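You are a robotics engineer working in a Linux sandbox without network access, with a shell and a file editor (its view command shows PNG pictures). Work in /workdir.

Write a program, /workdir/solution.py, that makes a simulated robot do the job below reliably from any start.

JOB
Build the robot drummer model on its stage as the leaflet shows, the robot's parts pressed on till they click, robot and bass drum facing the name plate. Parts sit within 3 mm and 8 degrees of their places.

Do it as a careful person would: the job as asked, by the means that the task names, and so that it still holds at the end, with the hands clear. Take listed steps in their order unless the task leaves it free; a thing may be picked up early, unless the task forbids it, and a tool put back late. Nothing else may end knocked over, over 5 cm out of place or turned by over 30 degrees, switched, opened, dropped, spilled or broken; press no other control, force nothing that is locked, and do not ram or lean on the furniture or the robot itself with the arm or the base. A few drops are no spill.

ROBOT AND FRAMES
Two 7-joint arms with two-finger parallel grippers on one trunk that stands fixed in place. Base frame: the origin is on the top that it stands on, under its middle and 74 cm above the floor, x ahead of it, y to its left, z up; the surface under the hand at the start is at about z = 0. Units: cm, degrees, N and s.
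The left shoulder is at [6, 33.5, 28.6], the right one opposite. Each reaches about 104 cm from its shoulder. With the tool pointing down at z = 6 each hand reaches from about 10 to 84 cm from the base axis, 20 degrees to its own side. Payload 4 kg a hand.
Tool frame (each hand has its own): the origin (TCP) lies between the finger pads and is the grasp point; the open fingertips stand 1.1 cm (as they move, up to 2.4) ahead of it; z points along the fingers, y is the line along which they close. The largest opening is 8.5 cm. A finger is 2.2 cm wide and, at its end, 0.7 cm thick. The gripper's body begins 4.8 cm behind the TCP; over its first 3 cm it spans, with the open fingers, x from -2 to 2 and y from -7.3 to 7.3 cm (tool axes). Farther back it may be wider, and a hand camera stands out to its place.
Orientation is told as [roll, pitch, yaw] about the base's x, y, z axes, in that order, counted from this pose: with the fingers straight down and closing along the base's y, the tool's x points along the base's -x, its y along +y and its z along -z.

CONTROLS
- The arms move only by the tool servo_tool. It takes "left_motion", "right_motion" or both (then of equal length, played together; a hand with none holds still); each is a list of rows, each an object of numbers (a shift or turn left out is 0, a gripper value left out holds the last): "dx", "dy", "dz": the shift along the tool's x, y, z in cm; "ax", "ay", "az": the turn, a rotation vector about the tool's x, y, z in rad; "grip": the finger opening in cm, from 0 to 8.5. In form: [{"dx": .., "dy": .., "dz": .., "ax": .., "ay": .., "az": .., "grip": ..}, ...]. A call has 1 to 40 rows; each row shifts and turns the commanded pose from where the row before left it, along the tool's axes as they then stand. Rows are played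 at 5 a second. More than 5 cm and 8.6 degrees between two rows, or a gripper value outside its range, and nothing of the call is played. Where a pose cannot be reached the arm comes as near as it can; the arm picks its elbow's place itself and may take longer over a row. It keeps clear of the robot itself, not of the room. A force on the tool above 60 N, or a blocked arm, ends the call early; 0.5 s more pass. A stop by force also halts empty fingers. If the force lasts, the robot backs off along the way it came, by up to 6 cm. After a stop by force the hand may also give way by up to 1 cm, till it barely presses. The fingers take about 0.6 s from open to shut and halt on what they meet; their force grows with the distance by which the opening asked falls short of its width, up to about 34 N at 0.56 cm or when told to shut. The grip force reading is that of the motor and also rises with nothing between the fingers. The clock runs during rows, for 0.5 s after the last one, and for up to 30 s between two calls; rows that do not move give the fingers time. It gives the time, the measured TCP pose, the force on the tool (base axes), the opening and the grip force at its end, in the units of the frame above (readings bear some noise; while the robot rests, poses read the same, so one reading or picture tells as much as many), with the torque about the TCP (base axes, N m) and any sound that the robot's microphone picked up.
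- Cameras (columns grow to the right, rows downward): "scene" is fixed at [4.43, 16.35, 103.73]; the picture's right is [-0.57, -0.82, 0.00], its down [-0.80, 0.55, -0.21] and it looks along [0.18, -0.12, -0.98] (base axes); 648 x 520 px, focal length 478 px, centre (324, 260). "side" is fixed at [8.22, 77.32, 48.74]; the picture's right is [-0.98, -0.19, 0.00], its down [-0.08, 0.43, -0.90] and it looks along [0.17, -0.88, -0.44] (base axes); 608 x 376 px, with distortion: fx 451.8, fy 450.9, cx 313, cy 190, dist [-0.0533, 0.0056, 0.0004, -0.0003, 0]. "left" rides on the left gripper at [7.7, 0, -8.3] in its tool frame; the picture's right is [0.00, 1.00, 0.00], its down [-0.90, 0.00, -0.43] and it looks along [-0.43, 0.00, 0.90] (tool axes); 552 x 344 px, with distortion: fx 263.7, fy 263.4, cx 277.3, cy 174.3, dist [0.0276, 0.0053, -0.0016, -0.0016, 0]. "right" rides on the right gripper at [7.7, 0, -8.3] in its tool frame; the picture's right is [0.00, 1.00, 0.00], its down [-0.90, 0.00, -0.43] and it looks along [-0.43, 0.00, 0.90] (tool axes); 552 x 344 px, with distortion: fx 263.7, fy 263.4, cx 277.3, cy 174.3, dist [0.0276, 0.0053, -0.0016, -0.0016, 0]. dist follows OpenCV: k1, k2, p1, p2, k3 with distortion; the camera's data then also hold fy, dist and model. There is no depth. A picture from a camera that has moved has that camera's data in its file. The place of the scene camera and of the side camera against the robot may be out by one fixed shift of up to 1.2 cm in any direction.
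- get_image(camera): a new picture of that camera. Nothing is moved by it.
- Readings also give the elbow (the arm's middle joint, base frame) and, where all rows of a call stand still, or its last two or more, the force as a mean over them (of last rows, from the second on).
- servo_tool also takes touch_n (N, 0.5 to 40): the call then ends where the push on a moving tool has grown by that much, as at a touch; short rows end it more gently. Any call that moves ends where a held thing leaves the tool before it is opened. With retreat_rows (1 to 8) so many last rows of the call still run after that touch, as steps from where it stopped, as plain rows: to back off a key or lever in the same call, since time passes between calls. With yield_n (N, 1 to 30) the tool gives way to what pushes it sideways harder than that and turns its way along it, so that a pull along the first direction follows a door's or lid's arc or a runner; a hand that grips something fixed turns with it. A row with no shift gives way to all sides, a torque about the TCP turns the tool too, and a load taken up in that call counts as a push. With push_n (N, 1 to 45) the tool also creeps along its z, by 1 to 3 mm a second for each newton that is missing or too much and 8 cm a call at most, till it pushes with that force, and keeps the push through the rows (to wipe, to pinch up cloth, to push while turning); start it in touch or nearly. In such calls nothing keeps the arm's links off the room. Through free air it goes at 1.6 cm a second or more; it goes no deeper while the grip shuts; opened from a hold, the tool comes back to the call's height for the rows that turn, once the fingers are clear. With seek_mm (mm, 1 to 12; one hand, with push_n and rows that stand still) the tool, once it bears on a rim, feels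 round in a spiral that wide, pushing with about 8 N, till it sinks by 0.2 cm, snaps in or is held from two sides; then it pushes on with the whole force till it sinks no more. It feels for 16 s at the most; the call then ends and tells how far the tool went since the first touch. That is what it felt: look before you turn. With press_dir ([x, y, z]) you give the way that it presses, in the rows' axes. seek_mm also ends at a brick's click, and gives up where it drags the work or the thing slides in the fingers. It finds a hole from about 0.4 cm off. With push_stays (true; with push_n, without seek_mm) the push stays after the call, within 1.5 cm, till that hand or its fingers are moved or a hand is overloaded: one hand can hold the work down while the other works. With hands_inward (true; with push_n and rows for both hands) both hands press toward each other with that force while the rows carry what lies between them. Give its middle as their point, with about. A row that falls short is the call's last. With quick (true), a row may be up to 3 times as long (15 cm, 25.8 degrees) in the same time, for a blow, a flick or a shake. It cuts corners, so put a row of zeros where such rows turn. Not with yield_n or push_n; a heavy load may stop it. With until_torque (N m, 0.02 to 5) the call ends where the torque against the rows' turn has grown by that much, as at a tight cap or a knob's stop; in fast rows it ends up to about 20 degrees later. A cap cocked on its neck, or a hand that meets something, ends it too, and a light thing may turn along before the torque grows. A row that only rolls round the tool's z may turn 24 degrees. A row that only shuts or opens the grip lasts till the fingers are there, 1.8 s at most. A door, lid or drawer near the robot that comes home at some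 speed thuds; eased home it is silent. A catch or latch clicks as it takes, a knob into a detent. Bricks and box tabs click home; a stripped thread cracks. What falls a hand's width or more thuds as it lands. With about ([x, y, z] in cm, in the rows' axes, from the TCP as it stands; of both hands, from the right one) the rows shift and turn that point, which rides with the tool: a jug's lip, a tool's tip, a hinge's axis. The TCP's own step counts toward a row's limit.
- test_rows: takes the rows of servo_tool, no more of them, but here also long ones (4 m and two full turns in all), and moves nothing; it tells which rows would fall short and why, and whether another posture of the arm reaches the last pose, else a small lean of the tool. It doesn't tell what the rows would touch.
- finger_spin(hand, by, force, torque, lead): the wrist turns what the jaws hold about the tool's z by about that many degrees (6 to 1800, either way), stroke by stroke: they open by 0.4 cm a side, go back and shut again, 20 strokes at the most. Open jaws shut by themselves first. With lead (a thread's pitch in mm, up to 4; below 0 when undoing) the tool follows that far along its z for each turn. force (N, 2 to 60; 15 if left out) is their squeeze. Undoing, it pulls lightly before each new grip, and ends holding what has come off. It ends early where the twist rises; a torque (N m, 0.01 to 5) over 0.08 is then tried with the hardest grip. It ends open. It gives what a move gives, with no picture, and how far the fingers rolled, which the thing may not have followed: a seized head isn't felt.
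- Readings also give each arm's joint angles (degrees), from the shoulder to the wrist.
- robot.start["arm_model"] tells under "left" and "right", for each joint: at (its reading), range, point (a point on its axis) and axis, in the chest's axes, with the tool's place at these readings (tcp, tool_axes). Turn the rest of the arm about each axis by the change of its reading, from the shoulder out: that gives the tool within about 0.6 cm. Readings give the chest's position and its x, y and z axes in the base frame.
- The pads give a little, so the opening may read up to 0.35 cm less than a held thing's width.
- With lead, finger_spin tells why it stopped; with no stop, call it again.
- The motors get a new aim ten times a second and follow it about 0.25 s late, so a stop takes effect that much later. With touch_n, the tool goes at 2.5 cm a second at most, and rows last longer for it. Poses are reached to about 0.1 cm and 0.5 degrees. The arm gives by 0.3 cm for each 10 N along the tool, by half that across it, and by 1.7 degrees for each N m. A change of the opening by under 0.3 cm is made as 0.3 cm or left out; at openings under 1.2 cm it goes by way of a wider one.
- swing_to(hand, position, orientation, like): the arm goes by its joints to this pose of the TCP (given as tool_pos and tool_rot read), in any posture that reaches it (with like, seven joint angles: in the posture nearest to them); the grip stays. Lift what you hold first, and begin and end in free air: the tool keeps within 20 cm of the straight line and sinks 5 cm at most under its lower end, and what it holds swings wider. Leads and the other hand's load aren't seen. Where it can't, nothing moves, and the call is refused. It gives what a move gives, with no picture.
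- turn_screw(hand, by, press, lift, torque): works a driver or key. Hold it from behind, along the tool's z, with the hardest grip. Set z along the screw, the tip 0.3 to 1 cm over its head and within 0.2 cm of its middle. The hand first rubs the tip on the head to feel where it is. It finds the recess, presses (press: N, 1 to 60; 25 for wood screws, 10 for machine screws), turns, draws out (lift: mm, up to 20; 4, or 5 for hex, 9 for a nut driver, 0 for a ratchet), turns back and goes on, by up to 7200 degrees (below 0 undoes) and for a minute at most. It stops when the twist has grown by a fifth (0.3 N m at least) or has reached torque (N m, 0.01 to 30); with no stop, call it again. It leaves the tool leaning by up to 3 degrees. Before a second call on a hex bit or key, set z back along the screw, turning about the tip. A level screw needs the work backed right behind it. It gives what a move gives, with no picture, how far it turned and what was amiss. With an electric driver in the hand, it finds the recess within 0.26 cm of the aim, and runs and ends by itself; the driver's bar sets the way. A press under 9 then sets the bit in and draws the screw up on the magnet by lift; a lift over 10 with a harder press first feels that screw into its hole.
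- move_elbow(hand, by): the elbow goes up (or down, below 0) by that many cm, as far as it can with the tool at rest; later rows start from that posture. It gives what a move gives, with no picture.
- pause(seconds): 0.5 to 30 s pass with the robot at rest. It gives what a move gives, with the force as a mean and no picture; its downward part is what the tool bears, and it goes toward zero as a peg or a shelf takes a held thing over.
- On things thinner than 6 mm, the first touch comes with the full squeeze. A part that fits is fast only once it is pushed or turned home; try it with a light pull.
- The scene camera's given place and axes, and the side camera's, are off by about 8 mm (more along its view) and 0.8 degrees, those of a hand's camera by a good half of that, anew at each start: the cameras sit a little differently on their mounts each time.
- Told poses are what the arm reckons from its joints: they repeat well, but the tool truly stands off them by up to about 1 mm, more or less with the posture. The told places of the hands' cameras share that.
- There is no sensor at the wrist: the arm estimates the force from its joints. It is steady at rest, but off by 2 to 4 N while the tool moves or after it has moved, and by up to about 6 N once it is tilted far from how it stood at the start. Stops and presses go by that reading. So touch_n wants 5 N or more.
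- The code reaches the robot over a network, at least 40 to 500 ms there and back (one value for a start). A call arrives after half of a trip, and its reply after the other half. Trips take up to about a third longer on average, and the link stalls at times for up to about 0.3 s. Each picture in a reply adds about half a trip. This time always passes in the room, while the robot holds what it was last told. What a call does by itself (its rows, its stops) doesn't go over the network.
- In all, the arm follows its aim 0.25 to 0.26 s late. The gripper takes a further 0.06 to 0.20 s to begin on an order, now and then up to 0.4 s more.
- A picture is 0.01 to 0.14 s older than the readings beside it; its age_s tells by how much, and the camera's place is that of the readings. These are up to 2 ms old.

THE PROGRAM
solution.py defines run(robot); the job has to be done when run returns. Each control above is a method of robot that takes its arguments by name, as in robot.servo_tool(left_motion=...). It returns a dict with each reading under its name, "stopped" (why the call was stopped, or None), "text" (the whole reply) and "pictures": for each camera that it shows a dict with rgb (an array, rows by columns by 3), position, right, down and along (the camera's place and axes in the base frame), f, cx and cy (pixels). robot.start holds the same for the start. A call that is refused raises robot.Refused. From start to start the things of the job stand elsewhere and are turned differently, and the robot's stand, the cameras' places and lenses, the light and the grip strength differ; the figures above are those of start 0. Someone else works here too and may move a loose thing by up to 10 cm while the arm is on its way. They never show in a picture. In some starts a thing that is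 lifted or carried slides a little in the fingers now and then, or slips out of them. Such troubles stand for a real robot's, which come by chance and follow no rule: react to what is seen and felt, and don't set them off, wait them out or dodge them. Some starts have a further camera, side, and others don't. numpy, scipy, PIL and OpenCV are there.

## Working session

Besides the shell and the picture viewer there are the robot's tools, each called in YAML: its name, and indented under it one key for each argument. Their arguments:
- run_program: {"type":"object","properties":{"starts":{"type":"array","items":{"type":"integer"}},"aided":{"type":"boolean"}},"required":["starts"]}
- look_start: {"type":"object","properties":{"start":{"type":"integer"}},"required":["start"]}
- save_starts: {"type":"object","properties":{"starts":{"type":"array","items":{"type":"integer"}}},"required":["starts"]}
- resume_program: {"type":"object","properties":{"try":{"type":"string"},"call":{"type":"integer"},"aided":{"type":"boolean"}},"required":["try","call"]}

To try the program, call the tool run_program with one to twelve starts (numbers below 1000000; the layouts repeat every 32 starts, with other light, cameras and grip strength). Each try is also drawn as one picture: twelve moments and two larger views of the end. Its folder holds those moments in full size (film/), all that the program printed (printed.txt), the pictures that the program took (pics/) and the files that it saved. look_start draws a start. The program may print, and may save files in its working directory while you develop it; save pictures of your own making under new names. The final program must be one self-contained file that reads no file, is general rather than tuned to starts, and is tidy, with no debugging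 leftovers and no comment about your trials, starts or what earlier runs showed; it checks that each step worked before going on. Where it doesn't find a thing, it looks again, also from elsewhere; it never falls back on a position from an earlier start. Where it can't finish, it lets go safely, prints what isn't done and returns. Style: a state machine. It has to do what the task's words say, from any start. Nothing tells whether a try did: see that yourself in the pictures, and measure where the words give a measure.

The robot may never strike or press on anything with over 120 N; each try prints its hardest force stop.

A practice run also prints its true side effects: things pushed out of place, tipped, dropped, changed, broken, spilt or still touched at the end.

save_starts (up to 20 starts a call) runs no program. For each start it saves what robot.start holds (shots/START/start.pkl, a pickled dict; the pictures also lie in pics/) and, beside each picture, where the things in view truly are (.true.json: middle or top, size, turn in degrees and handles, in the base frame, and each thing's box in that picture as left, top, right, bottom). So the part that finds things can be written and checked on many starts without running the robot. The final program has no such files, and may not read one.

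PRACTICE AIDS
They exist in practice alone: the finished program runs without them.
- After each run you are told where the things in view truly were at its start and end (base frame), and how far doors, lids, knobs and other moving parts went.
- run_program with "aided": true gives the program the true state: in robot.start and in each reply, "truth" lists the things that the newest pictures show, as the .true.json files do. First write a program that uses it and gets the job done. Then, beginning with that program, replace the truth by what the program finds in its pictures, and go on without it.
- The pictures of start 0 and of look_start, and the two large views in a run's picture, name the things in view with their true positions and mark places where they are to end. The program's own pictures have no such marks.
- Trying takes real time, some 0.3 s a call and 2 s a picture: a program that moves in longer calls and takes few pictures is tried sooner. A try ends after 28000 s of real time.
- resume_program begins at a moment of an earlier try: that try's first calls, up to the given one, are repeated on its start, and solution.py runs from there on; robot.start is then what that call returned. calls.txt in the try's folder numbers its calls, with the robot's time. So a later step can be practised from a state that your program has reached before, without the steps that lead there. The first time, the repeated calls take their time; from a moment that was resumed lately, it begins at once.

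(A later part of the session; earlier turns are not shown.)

```bash
cd /workdir && sed -n 168,345p runs/033_start1117/log.txt | cut -c1-170
```

```text
 740 #349    load True 0.45 [ 0.04 -0.01  0.47  0.16  3.79 -0.28]
 740 #349    measure 2 [0.67 0.45] stage [-0.35 -0.01  0.03] [ 0.53  0.15  2.98  0.36 -4.76  0.19]
 743 #353    load True 0.41 [-0.02  0.01 -0.05 -0.04 -0.06 -0.13]
 743 #353    measure 2 [0.53 0.4 ] stage [-0.58 -0.   -0.08] [ 0.5  -0.07  1.3  -0.29  0.37  0.05]
 745 #356    load True 0.41 [ 0.05 -0.    0.09 -0.04  1.21  0.13]
 745 #356    measure 2 [0.54 0.41] stage [-0.25  0.02 -0.02] [ 0.35 -0.04  1.24  0.01 -1.07 -0.09]
 747 #359    load True 0.41 [ 0.    0.03  0.01 -0.25 -0.07 -0.07]
 747 #359    measure 2 [0.56 0.39] stage [-0.04 -0.01  0.01] [-0.03  0.02  1.29 -0.05  0.77 -0.06]
 747 #359 SEAT bass drum left
 750 #361    stop left row 4 (l [32.15 -1.74 10.3 ] [ 0.  -0.7 -0.2] h 1.28
 752 #362    push (12,) {} [ 0.04 -0.07 -0.04]  [-0.8  0.9 11.1] h 1.23
 753 #363 LINE_UP bass drum left
 753 #365    load True 0.43 [-0.02  0.01  0.07 -0.02 -0.68  0.12]
 753 #365    measure 2 [0.49 0.44] stage [-0.79  0.01  0.01] [ 0.77 -0.04  2.67 -0.16  0.98 -0.19]
 757 #369    load True 0.44 [-0.02  0.    0.04  0.09  0.05 -0.22]
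 757 #369    measure 2 [0.43 0.41] stage [-0.48 -0.01  0.01] [ 0.47  0.03  1.3  -0.13  0.59  0.32]
 759 #372    load True 0.41 [-0.24 -0.05 -0.04  0.31 -3.74  0.04]
 759 #372    measure 2 [0.39 0.44] stage [-0.34 -0.01 -0.03] [ 0.    0.02  1.26  0.27  6.   -0.37]
 761 #375    load True 0.42 [-0.   -0.02  0.03 -0.01  0.07  0.  ]
 761 #375    measure 2 [0.37 0.44] stage [-0.46  0.01  0.04] [ 0.44 -0.03  1.31 -0.06  0.   -0.04]
 763 #378    load True 0.43 [ 0.03  0.01 -0.05  0.06 -0.05 -0.01]
 763 #378    measure 2 [0.37 0.43] stage [-0.79  0.    0.01] [ 0.74 -0.01  1.18  0.    0.07 -0.09]
 766 #379   !! it does not hold still over its peg
 766 #379 RECOVER bass drum left
 767 #382    measure 2 [0.4] stage [ 0.37 -0.02 -0.04]
 767 #382 CARRY bass drum left
 767 #383    load True 0.41 [ 0.47  0.01  0.12 -0.11  3.76 -0.18]
 777 #387    watch [  0.11 -29.09  11.58] own [ 0.07 -7.89 18.36]
 777 #387 LINE_UP bass drum left
 777 #389    load True 0.50 [ 0.05  0.02  0.03 -0.07  0.21  0.15]
 777 #389    measure 2 [0.4  0.51] stage [-0.12  0.    0.01] [ 0.14 -0.01  3.46  0.22 -0.32 -0.13]
 780 #393    load True 0.39 [-0.01 -0.01 -0.05 -0.09 -0.03 -0.28]
 780 #393    measure 2 [0.36 0.47] stage [ 0.3   0.03 -0.02] [-0.31 -0.01  1.28 -0.33  0.01  0.19]
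 783 #396    load True 0.39 [ 0.01 -0.02  0.    0.01  0.12 -0.07]
 783 #396    measure 2 [0.35 0.48] stage [-0.04  0.   -0.02] [-0.04  0.07  1.19 -0.01  0.24  0.23]
 783 #396 SEAT bass drum left
 787 #398    stop left row 12 ( [32.01  1.02  9.39] [-0.9 -1.3 -1.6] h 0.23
 789 #399    push (8,) {} [ 0.03 -0.04 -0.03]  [-1.8 -0.4  6.8] h 0.20
 789 #401    load True 0.40 [-0.04  0.03 -0.    0.13 -0.06 -0.33]
 789 #401    measure 2 [0.33 0.45] stage [-0.04 -0.01  0.08] [ 0.04 -0.07  0.26  0.24  0.21  0.35]
 793 #403 CHECK bass drum left
 793 #405    measure 2 [0.38 0.49] stage [ 0.01  0.29 -0.65] [-0.02 -0.1   0.12 -0.05  0.17 -0.01]
 793 #405 FIND large tom left
 793 #405 PICK large tom left
 823 #413    refine True 0.35 [0.01 0.01 0.05 1.07 0.41 0.  ]
 828 #416    grip left at [16.34 34.19  1.98] g [ 0.49 -1.35 -1.64] [-0.24  0.66  0.71] w 1.96/2.00 tilt 48
 830 #417 CARRY large tom left
 830 #418    load True 0.32 [-0.07  0.02  0.04 -0.09 -1.64  0.  ]
 830 #418 PASS_ON large tom left
 845 #422    stop left row 3 (left hand): the held thing left the tool; the commanded pose is now the measured on [ 30.1  -12.83  23.11] [2.1 1.9 0.7] h 11.54
 845 #422   !! the left arm was stopped: stopped in row 3 (left hand): the held thing left the tool; the commanded pose is now the measured one
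 845 #422 RECOVER large tom left
 845 #424    measure 2 [0.22] stage [ 0.21 -0.05 -0.05]
 845 #424 FIND large tom left
 862 #430    confirm large tom True 0.28 True [  26.61  -22.05    4.38   71.75 -164.75   -0.12]
 862 #430 PICK large tom left
 870 #433    refine True 0.27 [ 0.04 -0.03 -0.02  0.19 -0.39 -0.  ]
 876 #436    grip right at [ 26.6  -22.09   4.4 ] g [-0.37 -0.21 -1.78] [0.22 0.13 0.97] w 1.96/2.00 tilt 15
 877 #437 CARRY large tom right
 877 #438    load True 0.33 [ 0.02 -0.01 -0.05 -0.54  0.18  0.13]
 877 #438 PASS_ON large tom right
 904 #447    load True 0.38 [ 0.15  0.08 -0.06 -0.16 -0.02 -0.14]
 904 #447    refine True 0.31 [-0.   -0.01 -0.01  0.06  0.03 -0.  ]
 911 #450    grip left at [ 38.24 -12.84  18.42] g [-0.32 -0.88  3.92] [ 0.17  0.47 -0.87] w 3.96/4.00 tilt 42
 913 #452 CARRY large tom left
 913 #453    load True 0.10 [ 0.02  0.05 -0.02 -0.07  0.96  0.01]
 928 #456    watch [18.2   4.88  7.81] own [ 1.43  1.13 18.51]
 928 #456 LINE_UP large tom left
 928 #458    load True 0.35 [ 0.38 -0.01  0.32  0.11  0.24  0.19]
 928 #458    measure 2 [0.16 0.35 0.38] stage [-0.  0. -0.] [0.17 0.5  3.45 0.16 0.17 0.  ] [-0.02 -0.1   0.12 -0.05  0.17 -0.01]
 928 #458   !! its seat is not where it was
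 928 #458 RECOVER large tom left
 928 #460    measure 2 [0.16] stage [-0.  0. -0.]
 951 #467    measure 2 [0.31] stage [-0.09  0.06  0.08]
 951 #467 CARRY large tom left
 951 #468    load True 0.31 [ 0.19 -0.    0.13  0.16  3.88  0.16]
 960 #472    watch [18.2   4.85  7.84] own [ 1.64  1.35 18.43]
 960 #472 LINE_UP large tom left
 960 #474    load True 0.30 [-0.18  0.02 -0.1  -0.48 -3.43 -0.24]
 960 #474    measure 2 [0.17 0.31 0.38] stage [ 0. -0.  0.] [-0.03 -0.15  3.47 -3.18  0.76 -0.  ] [-0.02 -0.1   0.12 -0.05  0.17 -0.01]
 960 #474   !! its seat is not where it was
 960 #474 RECOVER large tom left
 960 #476    measure 2 [0.16] stage [ 0. -0.  0.]
 993 #484    measure 2 [0.31] stage [-0.03  0.01 -0.05]
 993 #484 CARRY large tom left
 993 #485    load True 0.29 [ 0.21 -0.02  0.03  0.34  3.23 -0.02]
1000 #487    watch [ 20.26 -11.75   9.58] own [ 1.61  1.31 18.4 ]
1000 #487 LINE_UP large tom left
1000 #489    load True 0.31 [-0.21 -0.01  0.13  0.02 -2.21  0.2 ]
1000 #489    measure 2 [0.16 0.31 0.24] stage [0. 0. 0.] [-0.03 -0.13  3.29 -2.08  0.81 -0.  ] [-0.02 -0.1   0.12 -0.05  0.17 -0.01]
1000 #489   !! its seat is not where it was
1000 #489 RECOVER large tom left
1000 #491    measure 2 [0.16] stage [0. 0. 0.]
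1036 #502    measure 2 [0.31] stage [-0.06 -0.   -0.  ]
1036 #502 CARRY large tom left
1036 #503    load True 0.28 [ 0.2  -0.   -0.12  0.01  2.35 -0.17]
1036 #503 SET_DOWN large tom left
1079 #511    stop left row 15 ( [37.58 26.24  5.04] [-2.5  1.6 -0.2] h -9.43
1082 #513 CHECK bass drum left
1082 #515    measure 2 [0. 0.] stage [0. 0. 0.] [-0.02 -0.1   0.12 -0.05  0.17 -0.01]
1112 #527    measure 3 [0.32] stage [-0.06  0.01  0.02]
1112 #527    measure 3 [0.32 0.57] stage [-0.01  0.01  0.02] [ 0.   -0.09  0.05  0.1   0.09  0.32]
1112 #527 FIND large tom left
1130 #532    confirm large tom True 0.49 True [  38.     27.26    0.96   -1.97   -0.45 -137.6 ]
1130 #532 PICK large tom left
1156 #538    refine True 0.42 [ 0.01 -0.03 -0.02  0.19  0.43  0.  ]
1161 #541    grip left at [37.97 27.27  0.94] g [0.   0.   3.97] [ 0.  0. -1.] w 4.00/4.00 tilt 1
1162 #542 CARRY large tom left
1162 #543    load True 0.39 [ 0.07 -0.01 -0.14 -0.23 -0.27  0.07]
1187 #547    watch [ 16.65 -16.69   9.54] own [-7.34 -1.55 15.66]
1187 #547 LINE_UP large tom left
1187 #549    load True 0.38 [-0.07 -0.04  0.2   0.52  0.47 -0.  ]
1187 #549    measure 2 [0.34 0.38 0.56] stage [ 0.02 -0.04 -0.01] [ 0.    0.01  3.34  0.36 -0.52 -0.  ] [ 0.01 -0.06  0.01 -0.02  0.08  0.39]
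1190 #553    load True 0.40 [-0.01  0.02 -0.03 -0.34 -0.18 -0.04]
1190 #553    measure 2 [0.35 0.39 0.57] stage [-0.02 -0.   -0.02] [-0.06  0.03  1.29 -0.19  0.71 -0.  ] [ 0.01 -0.06  0.    0.07  0.04  0.38]
1190 #553 SEAT large tom left
1195 #555    stop left row 13 ( [32.49  3.88 14.26] [0.2 0.4 1.2] h -0.00
1197 #556    push (8,) {} [ 0.03 -0.01 -0.02]  [-0.6  1.7  7.5] h -0.02
1197 #558    load True 0.40 [ 0.02 -0.    0.01  0.01 -0.08  0.13]
1197 #558    measure 2 [0.36 0.4  0.54] stage [-0.02 -0.01  0.02] [ 0.04  0.02 -0.03 -0.13 -0.11  0.  ] [ 0.02 -0.03  0.    0.08  0.04 -0.29]
1201 #560 CHECK large tom left
1201 #562    measure 2 [0.31 0.42 0.54] stage [0.01 0.03 0.  ] [-0.01  0.02 -0.09  0.9  -0.48 -0.  ] [ 0.02 -0.04  0.01 -0.06  0.12 -0.47]
1201 #562 FIND small tom left
1201 #562 PICK small tom left
1208 #565    refine True 0.36 [-0.02  0.08 -0.05  0.81  0.62  0.  ]
1214 #568    grip left at [23.31 13.51  0.94] g [0.26 0.31 3.42] [-0.17 -0.2  -0.97] w 3.00/3.00 tilt 15
1216 #569 CARRY small tom left
1216 #570    load True 0.31 [-0.09 -0.01  0.09  0.09 -0.3  -0.01]
1227 #572    no way right [43.74 -6.99 18.45] [-0.64  0.49 -0.59]
1236 #573    watch [  7.57 -28.17  11.6 ] own [-3.71 -9.27 13.09]
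1236 #573 LINE_UP small tom left
1236 #575    load True 0.31 [-0.09 -0.1  -0.05  0.63 -1.37 -0.12]
1236 #575    measure 2 [0.33 0.3  0.54] stage [ 0.09 -0.   -0.03] [-0.13  0.09  3.53 -1.05  1.44 -0.  ] [-0.03 -0.07  0.04 -0.05 -0.31 -0.31]
1239 #579    load True 0.34 [-0.01  0.05 -0.04 -0.61 -0.25  0.09]
1239 #579    measure 2 [0.35 0.35 0.53] stage [ 0.09 -0.01 -0.03] [ 0.08 -0.03  1.25 -0.24 -0.25  0.  ] [-0.08 -0.07  0.05 -0.11 -0.3  -0.54]
1239 #579 SEAT small tom left
1243 #581    stop left row 6 (l [32.15 -1.86 14.64] [ 0.  -3.4  0. ] h 0.93
1244 #582    push (12,) {} [ 0.01 -0.1  -0.93]  [-3.5 -0.8 11.9] h 0.00
1246 #583    push (8,) {} [0.04 0.05 0.01]  [-3.5 -1.2  7.5] h 0.01
1246 #585    load True 0.34 [-0.05  0.02  0.07  0.01 -0.18  0.  ]
1246 #585    measure 2 [0.35 0.34 0.52] stage [ 0.08 -0.    0.02] [0.03 0.06 0.01 0.71 0.3  0.  ] [-0.05 -0.04  0.03 -0.24 -0.15  0.26]
1250 #587 CHECK small tom left
1250 #589    measure 2 [0.36 0.48 0.51] stage [ 0.02  0.   -0.01] [-0.01 -0.   -0.06  0.93 -0.18 -0.  ] [-0.07 -0.03  0.05 -0.16 -0.43  0.35]
1250 #589 FIND large cymbal's stand left
1250 #589 PICK large cymbal's stand left
1258 #592    refine True 0.36 [-0.02 -0.01  0.07 -0.01  0.22 -0.  ]
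1264 #595    grip left at [33.32 14.49  0.91] g [ 0.1  -0.28  6.61] [-0.09  0.24 -0.97] w 1.16/1.20 tilt 15
1265 #596 CARRY large cymbal's stand left
1265 #597    load True 0.33 [-0.05 -0.03  0.   -0.11  0.02  0.09]
1287 #601    watch [-16.44  -4.39  11.61] own [ 8.46  5.34 16.37]
1287 #601 LINE_UP large cymbal's stand left
1287 #603    load True 0.27 [-0.02  0.07  0.04 -0.9   0.17  0.29]
1287 #603    measure 2 [0.29 0.27] stage [ 0.1  -0.09  0.36] [ 0.05 -0.24  3.57 -0.46  0.87 -0.  ]
1290 #607    load True 0.28 [ 0.05 -0.04 -0.02  0.98  0.58 -0.37]
1290 #607    measure 2 [0.28 0.28] stage [-0.04 -0.03 -0.05] [-0.01 -0.04  1.23 -0.18 -1.37  0.  ]
1290 #607 SEAT large cymbal's stand left
1295 #609    stop left row 13 ( [32.78 10.98  9.13] [-0.4 -0.5  0. ] h 0.01
1297 #610    push (8,) {} [ 0.03  0.   -0.02]  [0.6 1.5 9.4] h -0.01
1297 #612    load True 0.30 [ 0.02  0.   -0.   -0.09 -0.35  0.01]
1297 #612    measure 2 [0.28 0.29] stage [-0.03  0.01 -0.02] [-0.03 -0.01 -0.    0.36  0.24  0.  ]
1301 #614 CHECK large cymbal's stand left
1301 #616    measure 2 [0.31 0.07] stage [0.   0.04 0.03] [-0.03 -0.01 -0.    0.36  0.24  0.  ]
1335 #627    measure 3 [0.31] stage [-0.01  0.08 -0.3 ]
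1335 #627    measure 3 [0.31 0.07] stage [-0.01  0.   -0.01] [-0. -0.  0.  0. -0. -0.]
1335 #627   !! it does not sit in its place
1335 #627 RECOVER large cymbal's stand left
1335 #629    measure 2 [0.21] stage [-0.  0.  0.]
1356 #636    measure 3 [0.31] stage [-0.07 -0.03  0.05]
1356 #636 FIND large cymbal's stand left
1365 #641    confirm large cymbal's stand True 0.41 False [  31.68   12.35    0.83    0.39   -0.28 -108.85]
1376 #646    confirm large cymbal's stand True 0.44 False [31.67 12.36  0.86 -0.12 -0.15 36.65]
1384 #649    confirm large cymbal's stand True 0.46 False [31.62 12.38  0.81 -0.08 -0.04 36.65]
1392 #652    confirm large cymbal's stand True 0.46 True [ 31.65  12.37   0.85  -0.34  -0.1  149.8 ]
1392 #652 PICK large cymbal's stand left
1404 #656    refine True 0.31 [-0.    0.06  0.02  0.1  -0.03 -0.  ]
1410 #659    grip left at [31.63 12.31  0.87] g [-0.19 -0.23  6.61] [ 0.17  0.2  -0.97] w 1.20/1.20 tilt 15
1411 #660 CARRY large cymbal's stand left
1411 #661    load True 0.23 [-0.07  0.08 -0.06  0.02 -0.36 -0.07]
```

```bash
cd /workdir && cat dev/src/50_scene.py
```

```text
# ---------------------------------------------------------------------------------------------- scene

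LIKELY = 6  # the least score with which a part counts as found
# The views that cover one half of the table: the x and y of the spot looked at, azimuth, elevation and distance.
TOUR = ((35, 2, 180, 55, 29), (35, 2, 90, 45, 32), (32, 30, 170, 60, 28), (30, 30, 80, 62, 29), (19, 27, 0, 58, 29),
        (38, 31, -80, 55, 29), (18, 6, 10, 58, 29), (35, 0, -60, 70, 27), (45, 15, 150, 62, 28))


def on_table(xs, ys, z, headings):
    places = np.array(list(itertools.product(xs, ys, [z])), float)
    return (pose(places)[:, None] @ turn(Z, np.array(headings))).reshape(-1, 4, 4)


def overlap(part, shape, frame):
    """Whether a shape at this pose takes up the same place as a part."""
    return max(np.mean(part.shape.distance(carry(inverse(part.pose) @ frame, shape.skin[0])) < 0.2),
               np.mean(shape.distance(carry(inverse(frame) @ part.pose, part.shape.skin[0])) < 0.2)) > 0.12


class Scene:
    """Finds the stage, the parts and the room's fittings, and keeps their poses up to date."""

    def __init__(self, cell):
        self.cell, self.random = cell, cell.random
        self.stage = Thing('stage', STAGE)
        self.parts = kit(self.stage)
        self.board = Thing('board', BOARD, berth=0)
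        self.leaflet = Thing('leaflet', LEAFLET, berth=0.2)
        self.furniture = Thing('furniture', FURNITURE, berth=1)
        self.rack = Thing('rack', RACK, shift(48.5), berth=3.2)
        self.trunk = Thing('trunk', TRUNK, EYE, berth=0.5)
        unseen = Shape(block(GREY, (0, 70), (-70, 70), (0, 12.5)),
                       block(GREY, (0, 30), (-36, 36), (-9, 0), place=shift(46) @ LEAFLET_PLANE))
        self.unseen = Thing('what has not been seen yet', unseen, EYE)
        cell.things += [self.board, self.unseen, self.stage, self.leaflet, self.furniture, self.rack, self.trunk]
        cell.things += self.parts

    def solids(self, skip=()):
        """The shapes and poses of what may hide a part."""
        return self.cell.solids([self.board, self.furniture, self.rack, self.unseen, *skip])

    def sights(self, pictures, skip=()):
        return [Sight(picture, self.solids(skip)) for picture in pictures]

    def tour(self):
        """Pictures of the whole table from all sides, each hand taking its own half."""
        pictures = []
        for hand in self.cell.hands[::-1]:
            for x, y, azimuth, elevation, distance in TOUR:
                target = np.array([x, hand.side * y, 2])
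                pictures.append(self.cell.look([hand], target, hand.side * azimuth, elevation, distance, [self.unseen]))
        return [picture for picture in pictures if picture]

    def find_room(self, pictures):
        """Finds the stage, calibrates the cameras on it, and then finds the board and the leaflet."""
        sights = self.sights(pictures, [self.stage, self.leaflet])
        mounts = {hand: Guess(EYE, 0.6, 0.6) for hand in self.cell.hands}
        self.find_stage(sights, mounts)
        sights = self.sights(pictures, [self.leaflet])
        starts = on_table(range(24, 44, 2), range(-12, 12, 2), 0, [0])
        board, match = find_sheet(sights, [GREEN], (-15.5, 15.5), (-39, 39), shift(z=BOARD_TOP), starts, self.random)
        if match < 0.3:
            raise Setback('the board is not to be seen')
        self.board.pose = board
        starts = board @ on_table(range(15, 23), range(-12, 13, 2), 0, [0])
        printed = [CREAM, BROWN, BLUE, RED, YELLOW]
        leaflet, _ = find_sheet(sights, printed, (0, 20), (-21, 21), LEAFLET_PLANE, starts, self.random)
        guess = Guess(leaflet, (1, 1, 0.01), (0.02, 0.02, 3))
        settle([(LEAFLET_FACE, guess, EYE)], pictures, self.solids([self.leaflet]), (10, 6, 4, 3))
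        self.leaflet.pose = guess.pose
        self.furniture.pose = self.rack.pose = shift(np.clip(guess.pose[0, 3], *board[0, 3] + (16, 22)), board[1, 3])
        self.unseen.pose = None

    def find_stage(self, sights, mounts=None):
        """Finds the stage anywhere on the board, and tells its front by the name plate and the pegs."""
        pictures = [sight.picture for sight in sights]
        starts = on_table(range(20, 50, 3), range(-20, 20, 3), BOARD_TOP, range(0, 180, 22))
        rough, _ = find_sheet(sights, [BROWN], (-11.8, 11.8), (-8.8, 8.8), shift(z=1.6), starts, self.random)
        guess = Guess(rough, (1, 1, 0.01), (0.02, 0.02, 3))
        found, counts = settle([(STAGE_FLOOR, guess, EYE)], pictures, [], (14, 10, 7, 5, 3), mounts)
        if share(found, counts) < 0.35:
            raise Setback('the stage is not to be seen')
        ways = [Guess(frame, (0.1, 0.1, 0.01), (0.02, 0.02, 0.3)) for frame in guess.pose @ turn(Z, [0, 180])]
        floor = [(STAGE_FLOOR, guess.pose)]
        marks = [np.prod(settle([(STAGE_MARKS, way, EYE)], pictures, floor, (2,), mounts), 0).sum() for way in ways]
        guess = Guess(ways[np.argmax(marks)].first, (1, 1, 0.01), (0.02, 0.02, 3))
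        settle([(STAGE, guess, EYE)], pictures, [], (3, 2, 2), mounts)
        self.move_stage(guess.pose)
        for hand, mount in (mounts or {}).items():
            hand.mount = hand.mount @ mount.pose

    def headroom(self, shape, frames):
        """How far a shape at each pose is above what it could rest on."""
        supports = ((BOARD, self.board.pose), (LEAFLET, self.leaflet.pose), (STAGE_SLAB, self.stage.pose))
        return np.min([support.distance(carry(np.float32(inverse(place) @ frames), shape.tips)).min(1)
                       for support, place in supports if place is not None], 0)

    def score(self, shape, frames, sights, count=260):
        """How well a resting shape at each pose explains the sights."""
        return likeness(shape, frames, sights, count) - 25 * np.maximum(np.abs(self.headroom(shape, frames)) - 0.1, 0)

    def fit(self, kind, seed, sights):
        """The score and the pose with which a kind of part best explains the sights around a seed point."""
        shape, random, count = kind.shape, self.random, 1500
        leans = np.concatenate([np.tile(EYE, (count // 2, 1, 1)), CUBE_TURNS[random.integers(24, size=count // 2)],
                                pose(rotation=Rotation.random(2 * count, random_state=random).as_matrix())])
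        anchors = 0.8 * random.choice(kind.keyed, len(leans)) + 0.2 * kind.keyed.mean(0)
        frames = pose(seed) @ turn(Z, random.uniform(0, 360, len(leans))) @ leans @ pose(-anchors)
        drops = self.headroom(shape, frames)
        frames[:, 2, 3] -= drops
        frames = frames[np.argsort(np.abs(drops) + random.random(len(drops)))[:count]]
        frames = frames[np.argsort(-likeness(shape, frames, sights, 50))[:12]]
        frames, _ = climb(lambda f: self.score(shape, f, sights, 70), frames, shape.centre, 0.6, 20, random)
        twins = frames[0] @ kind.twins
        frames = np.concatenate([frames[:4], twins[np.argsort(-likeness(shape, twins, sights))[:4]]])
        frames, _ = climb(lambda f: self.score(shape, f, sights, 100), frames, shape.centre, 0.4, 12, random)
        frames, scores = climb(lambda f: self.score(shape, f, sights), frames[:2], shape.centre, 0.2, 6, random)
        return scores[0], frames[0]

    def confirm(self, part, frames, sights):
        """Fits a part's edges from these poses and their twins, and takes the best if enough of them are there."""
        pictures, results = [sight.picture for sight in sights], []
        twins = np.concatenate([frame @ part.kind.twins for frame in frames])
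        scores = likeness(part.shape, twins, sights)
        for index in np.argsort(-scores)[:6 * len(frames)]:
            if results and scores[index] < 0.6 * scores.max():
                break
            guess = part.kind.guess(twins[index], 0.4, 10)
            found, counts = settle([(part.shape, guess, EYE)], pictures, self.solids([part]), (5, 3, 2))
            merit = self.score(part.shape, guess.pose[None], sights)[0] + 0.15 * ((found - 0.3) * counts).sum()
            results.append((merit, guess.pose, share(found, counts)))
        merit, frame, seen = max(results, key=lambda result: result[0])
        is_there = seen > part.kind.seen and merit > LIKELY
        if is_there:
            rivals = [other for other, twin, _ in results if not part.kind.alike(frame, twin)]
            lead = merit - max(rivals, default=merit / 2)
            part.pose, part.pictures, part.certain = frame, pictures, lead > 16 and len(pictures) > 1
        return is_there

    def find_parts(self, parts, pictures):
        """Looks for these parts wherever the pictures show something that the known things do not explain."""
        for part in parts:
            part.pose = None
        coloured = [part for part in parts if part.shape is not STAND]
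        for batch, by_colour in ((coloured, True), (parts, True), (parts, False)):
            batch = [part for part in batch if part.pose is None and (by_colour or part.shape is STAND)]
            if not batch:
                continue
            sights = self.sights(pictures)
            keys = {part.kind.key for part in batch}
            if by_colour:
                seeds = blobs(sights, keys, self.cell.solids([self.unseen]))
            else:
                seeds = dict.fromkeys(keys, self.poles(sights))
            found = [(*self.fit(kind, seed, facing(sights, seed)), kind, seed)
                     for kind in dict.fromkeys(part.kind for part in batch) for seed in seeds[kind.key]]
            for score, frame, kind, seed in sorted(found, key=lambda entry: -entry[0]):
                part = next((part for part in batch if part.kind is kind and part.pose is None), None)
                placed = [other for other in batch if other.pose is not None]
                if part and score > LIKELY and not any(overlap(other, kind.shape, frame) for other in placed):
                    updated = self.sights([sight.picture for sight in facing(sights, seed)])
                    if self.score(kind.shape, frame[None], updated)[0] > score / 2:
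                        self.confirm(part, [frame], updated)

    def poles(self, sights):
        """The likeliest places for the middle of a stand that is upright, or leans on the leaflet."""
        upright = on_table(np.arange(0, 58, 0.45), np.arange(-47, 47, 0.45), 0, [0])
        upright[:, 2, 3] -= self.board.shape.distance(carry(inverse(self.board.pose), upright[:, :3, 3] + 2 * Z)) - 2
        tips = carry(self.leaflet.pose @ LEAFLET_PLANE, self.random.uniform((2, -21, 0.3), (13, 21, 0.3), (15000, 3)))
        rises = np.arcsin(np.minimum((tips[:, 2] - 1) / 10.75, 1))
        headings = self.random.uniform(-80, 80, len(tips))
        leaning = pose(tips) @ turn(Z, headings) @ turn(Y, 90 - np.degrees(rises)) @ shift(z=-10.75)
        frames = np.concatenate([upright, leaning])
        scores = np.concatenate([likeness(STAND, chunk, sights, 30) for chunk in np.array_split(frames, 12)])
        return apart(carry(frames[np.argsort(-scores)[:300]], 5.5 * Z[None])[:, 0], 8)

    def inspect(self, part):
        """Looks at a part from close by, from as many sides as it takes. Returns whether it is there."""
        target, pictures = part.centre, []
        front = np.degrees(np.arctan2(-part.pose[1, 1], -part.pose[0, 1]))
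        for side in (20, 120, -100, 190, 70):
            pictures += filter(None, [self.cell.look(self.cell.free_hands, target, front + side, 42, 18, [part])])
            if len(pictures) < 2:
                continue
            sights, frames = self.sights(pictures, [part]), [part.pose]
            for _ in range(2):
                frames.append(self.fit(part.kind, carry(frames[-1], part.shape.centre[None])[0], sights)[1])
            if not self.confirm(part, frames, sights):
                self.find_parts([part], pictures)
                if part.pose is None:
                    return self.search(part, target, pictures)
            target = part.centre
            if part.certain:
                break
        return len(pictures) > 1

    def search(self, part, spot, pictures=()):
        """Looks for a part all round the spot where it was last. Returns whether it was found."""
        pictures = list(pictures)
        for azimuth in (180, 60, -60):
            pictures += filter(None, [self.cell.look(self.cell.free_hands, spot * (1, 1, 0), azimuth, 62, 30, [part])])
        self.find_parts([part], pictures)
        return part.pose is not None

    def refine(self, part, pictures):
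        """Sharpens a part's pose. Returns whether the last picture shows the part where it was."""
        guess = part.kind.guess(part.pose, 0.3, 6)
        found, counts = settle([(part.shape, guess, EYE)], pictures, self.solids([part]), (7, 4, 3, 2))
        if share(found[0, -1], counts[0, -1]) < part.kind.seen:
            return False
        gap = self.headroom(part.shape, guess.pose[None])[0]
        part.pose = shift(z=-0.6 * gap * (abs(gap) < 0.4)) @ guess.pose
        return True

    def locate_load(self, hand, pictures):
        """Measures how the part sits in the fingers, where it may have slid. Returns whether it was seen."""
        part, sights, results = hand.load, self.sights(pictures, [hand.load]), []
        starts = hand.tool @ from_motion(self.random.normal(size=(8, 6)) * np.linspace(0, (1.2, 0, 1.2, 0, 0.3, 0), 8))
        slid, _ = climb(lambda tools: likeness(part.shape, tools @ hand.hold, sights), starts, (0, 0, 1.5),
                        (0.5, 0.1, 0.5), (2, 14, 2), self.random, rounds=7)
        for frame, favour in ((part.pose, 1.15), (hand.tool @ hand.first_hold, 1.05), (slid[0] @ hand.hold, 1)):
            _, guess, offset = model = hand.model(frame)
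            seen = share(*settle([model], pictures, self.solids([part]), (7, 4, 3, 2)))
            results.append((seen * favour, guess.pose @ offset))
        seen, frame = max(results, key=lambda result: result[0])
        if seen > part.kind.seen:
            part.pose = frame
        return seen > part.kind.seen

    def model(self, part, stage):
        """A part as it is to be fitted, in a hand or on its seat."""
        for hand in self.cell.hands:
            if hand.load is part:
                return hand.model(part.pose)
        return part.shape, part.kind.guess(part.seat, *(0.04, 0.4) if part.done else (0.12, 2), stage, part.pose), EYE

    def measure(self, parts, pictures):
        """Fits the stage and these parts together. Returns whether the stage, and each part, were seen."""
        stage = Guess(self.stage.pose, (0.4, 0.4, 0.03), (0.1, 0.1, 1.5))
        models = [(STAGE, stage, EYE), *(self.model(part, stage) for part in parts)]
        found, counts = settle(models, pictures, self.solids([self.stage, *parts]), (7, 4, 3, 2, 2))
        seen = [share(*row) > least for *row, least in zip(found, counts, [SEEN, *(part.kind.seen for part in parts)])]
        if seen[0]:
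            self.move_stage(stage.pose)
            for part, (_, guess, offset) in itertools.compress(zip(parts, models[1:]), seen[1:]):
                part.pose = guess.pose @ offset
        return seen

    def measure_seat(self, part, pictures):
        """Fits the stage, a part and what it stands on. Returns whether they were all seen."""
        return all(self.measure([part] if part.parent is self.stage else [part, part.parent], pictures))

    def find_stage_again(self, pictures):
        if not self.measure([], pictures)[0]:
            self.find_stage(self.sights(pictures, [self.stage]))

    def move_stage(self, frame):
        for part in self.parts:
            if part.seated:
                part.pose = frame @ inverse(self.stage.pose) @ part.pose
        self.stage.pose = frame

    def unseat(self, part):
        """Counts a part as loose again, with all that stands on it."""
        part.seated = part.clicked = part.done = part.certain = False
        for child in self.parts:
            if child.parent is part and child.seated:
                self.unseat(child)

    def watch(self, hand):
        """Brings the other hand's camera to where it sees the held part and its peg across this hand's view."""
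        part = hand.load
        hovering, target = shift(z=1.2) @ part.seat, part.seat[:3, 3] + Z
        tool = hovering @ inverse(hand.hold)
        bearings = np.array(list(itertools.product(range(0, 360, 15), (20, 32, 45, 60), (16, 20, 25, 31))))
        eyes = target + bearings[:, 2:] * directions(bearings)
        solids = [*self.solids([part]), (gripper(hand.width), tool)]
        points = (target, target, *carry(hovering, part.shape.skin[0][:14]))
        hidden = [blocked(point, eyes, solids, 0) for point in points]
        if part.parent is not self.stage:
            hidden += 6 * [blocked(part.parent.centre, eyes, self.solids([part, part.parent]), 0)]
        across = angle(directions(bearings), unit((tool @ hand.camera)[:3, 3] - target))
        costs = 8 * np.mean(hidden, 0) + ((across - 90) / 30) ** 2 + bearings[:, 1:] @ (0.04, 0.25)
        costs += part.tries * self.random.random(len(costs))
        self.cell.aim_camera([hand.other], target, bearings, costs)

    def round_stage(self, elevation, distance):
        """Pictures of the stage from three sides."""
        skip = [self.stage, *(part for part in self.parts if part.seated)]
        views = [self.cell.look(self.cell.free_hands, self.stage.centre + 4 * Z, azimuth, elevation, distance, skip)
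                 for azimuth in (-95, 180, 95)]
        return [picture for picture in views if picture]
```

```bash
cd /workdir && sed -n 150,170p runs/033_start1117/log.txt | cut -c1-170; cat dev/pv.py; dev/py dev/pv.py 033_start1117 348 349 352 353 358 359
```

```text
 684 #322    measure 2 [0.65 0.35] stage [ 0.01  0.   -0.01] [-0.05  0.06  1.19  0.74  0.25  0.  ]
 684 #322 SEAT floor tom left
 687 #324    stop left row 5 (l [40.09  4.17  7.9 ] [0.5 0.1 0.6] h 0.82
 689 #325    push (12,) {} [ 0.04  0.01 -0.83]  [-1.1  2.8 12. ] h -0.01
 690 #326    push (8,) {} [0.01 0.   0.01]  [0.  2.  6.2] h -0.00
 690 #328    load True 0.35 [-0.01  0.06 -0.06 -0.51 -0.32 -0.12]
 690 #328    measure 2 [0.65 0.35] stage [0.   0.   0.03] [ 0.05  0.02  0.02 -0.25  0.04 -0.  ]
 694 #330 CHECK floor tom left
 694 #332    measure 2 [0.65 0.42] stage [ 0.   -0.   -0.04] [ 0.03 -0.02 -0.01  0.2  -0.1  -0.  ]
 694 #332 FIND bass drum left
 694 #332 PICK bass drum left
 706 #337    refine True 0.37 [-0.06  0.03 -0.02 -0.08  0.97  0.09]
 712 #340    grip left at [42.86 17.58  0.97] g [0.   0.   6.07] [ 0.  0. -1.] w 4.00/4.00 tilt 1
 713 #341 CARRY bass drum left
 713 #342    load True 0.38 [ 0.11 -0.12 -0.03  0.35  0.76  0.03]
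 724 #344    no way right [23.32  2.59 13.96] [ 0.47 -0.27 -0.84]
 740 #347    watch [ -5.98 -22.7    9.43] own [ 0.18 -7.82 17.88]
 740 #347 LINE_UP bass drum left
 740 #349    load True 0.45 [ 0.04 -0.01  0.47  0.16  3.79 -0.28]
 740 #349    measure 2 [0.67 0.45] stage [-0.35 -0.01  0.03] [ 0.53  0.15  2.98  0.36 -4.76  0.19]
 743 #353    load True 0.41 [-0.02  0.01 -0.05 -0.04 -0.06 -0.13]
# usage: pv.py RUN n1 n2 ... [crop=cx,cy,size] : montage of the get_image calls with those numbers
from dv import *
run=sys.argv[1];R=replies(run);ims=[]
for a in sys.argv[2:]:
    n,*c=a.split(':');n=int(n)
    while R[n][0]!='get_image': n+=1
    im=list(decode(R[n][2])['pictures'].values())[0]['rgb'][...,::-1];im=(255*(im/255.)**.7).astype(np.uint8)
    if c:
        x,y,s=map(int,c[0].split(','));im=cv2.resize(cv2.getRectSubPix(im,(int(s*1.6),s),(x,y)),(640,400),interpolation=cv2.INTER_CUBIC)
    else: im=cv2.resize(im,(640,400),interpolation=cv2.INTER_CUBIC)
    cv2.putText(im,f'{n} {R[n][1]["camera"]}',(5,18),0,.6,(0,255,255),2);ims.append(im)
mont(ims,'/workdir/tmp/a.png',2)
```

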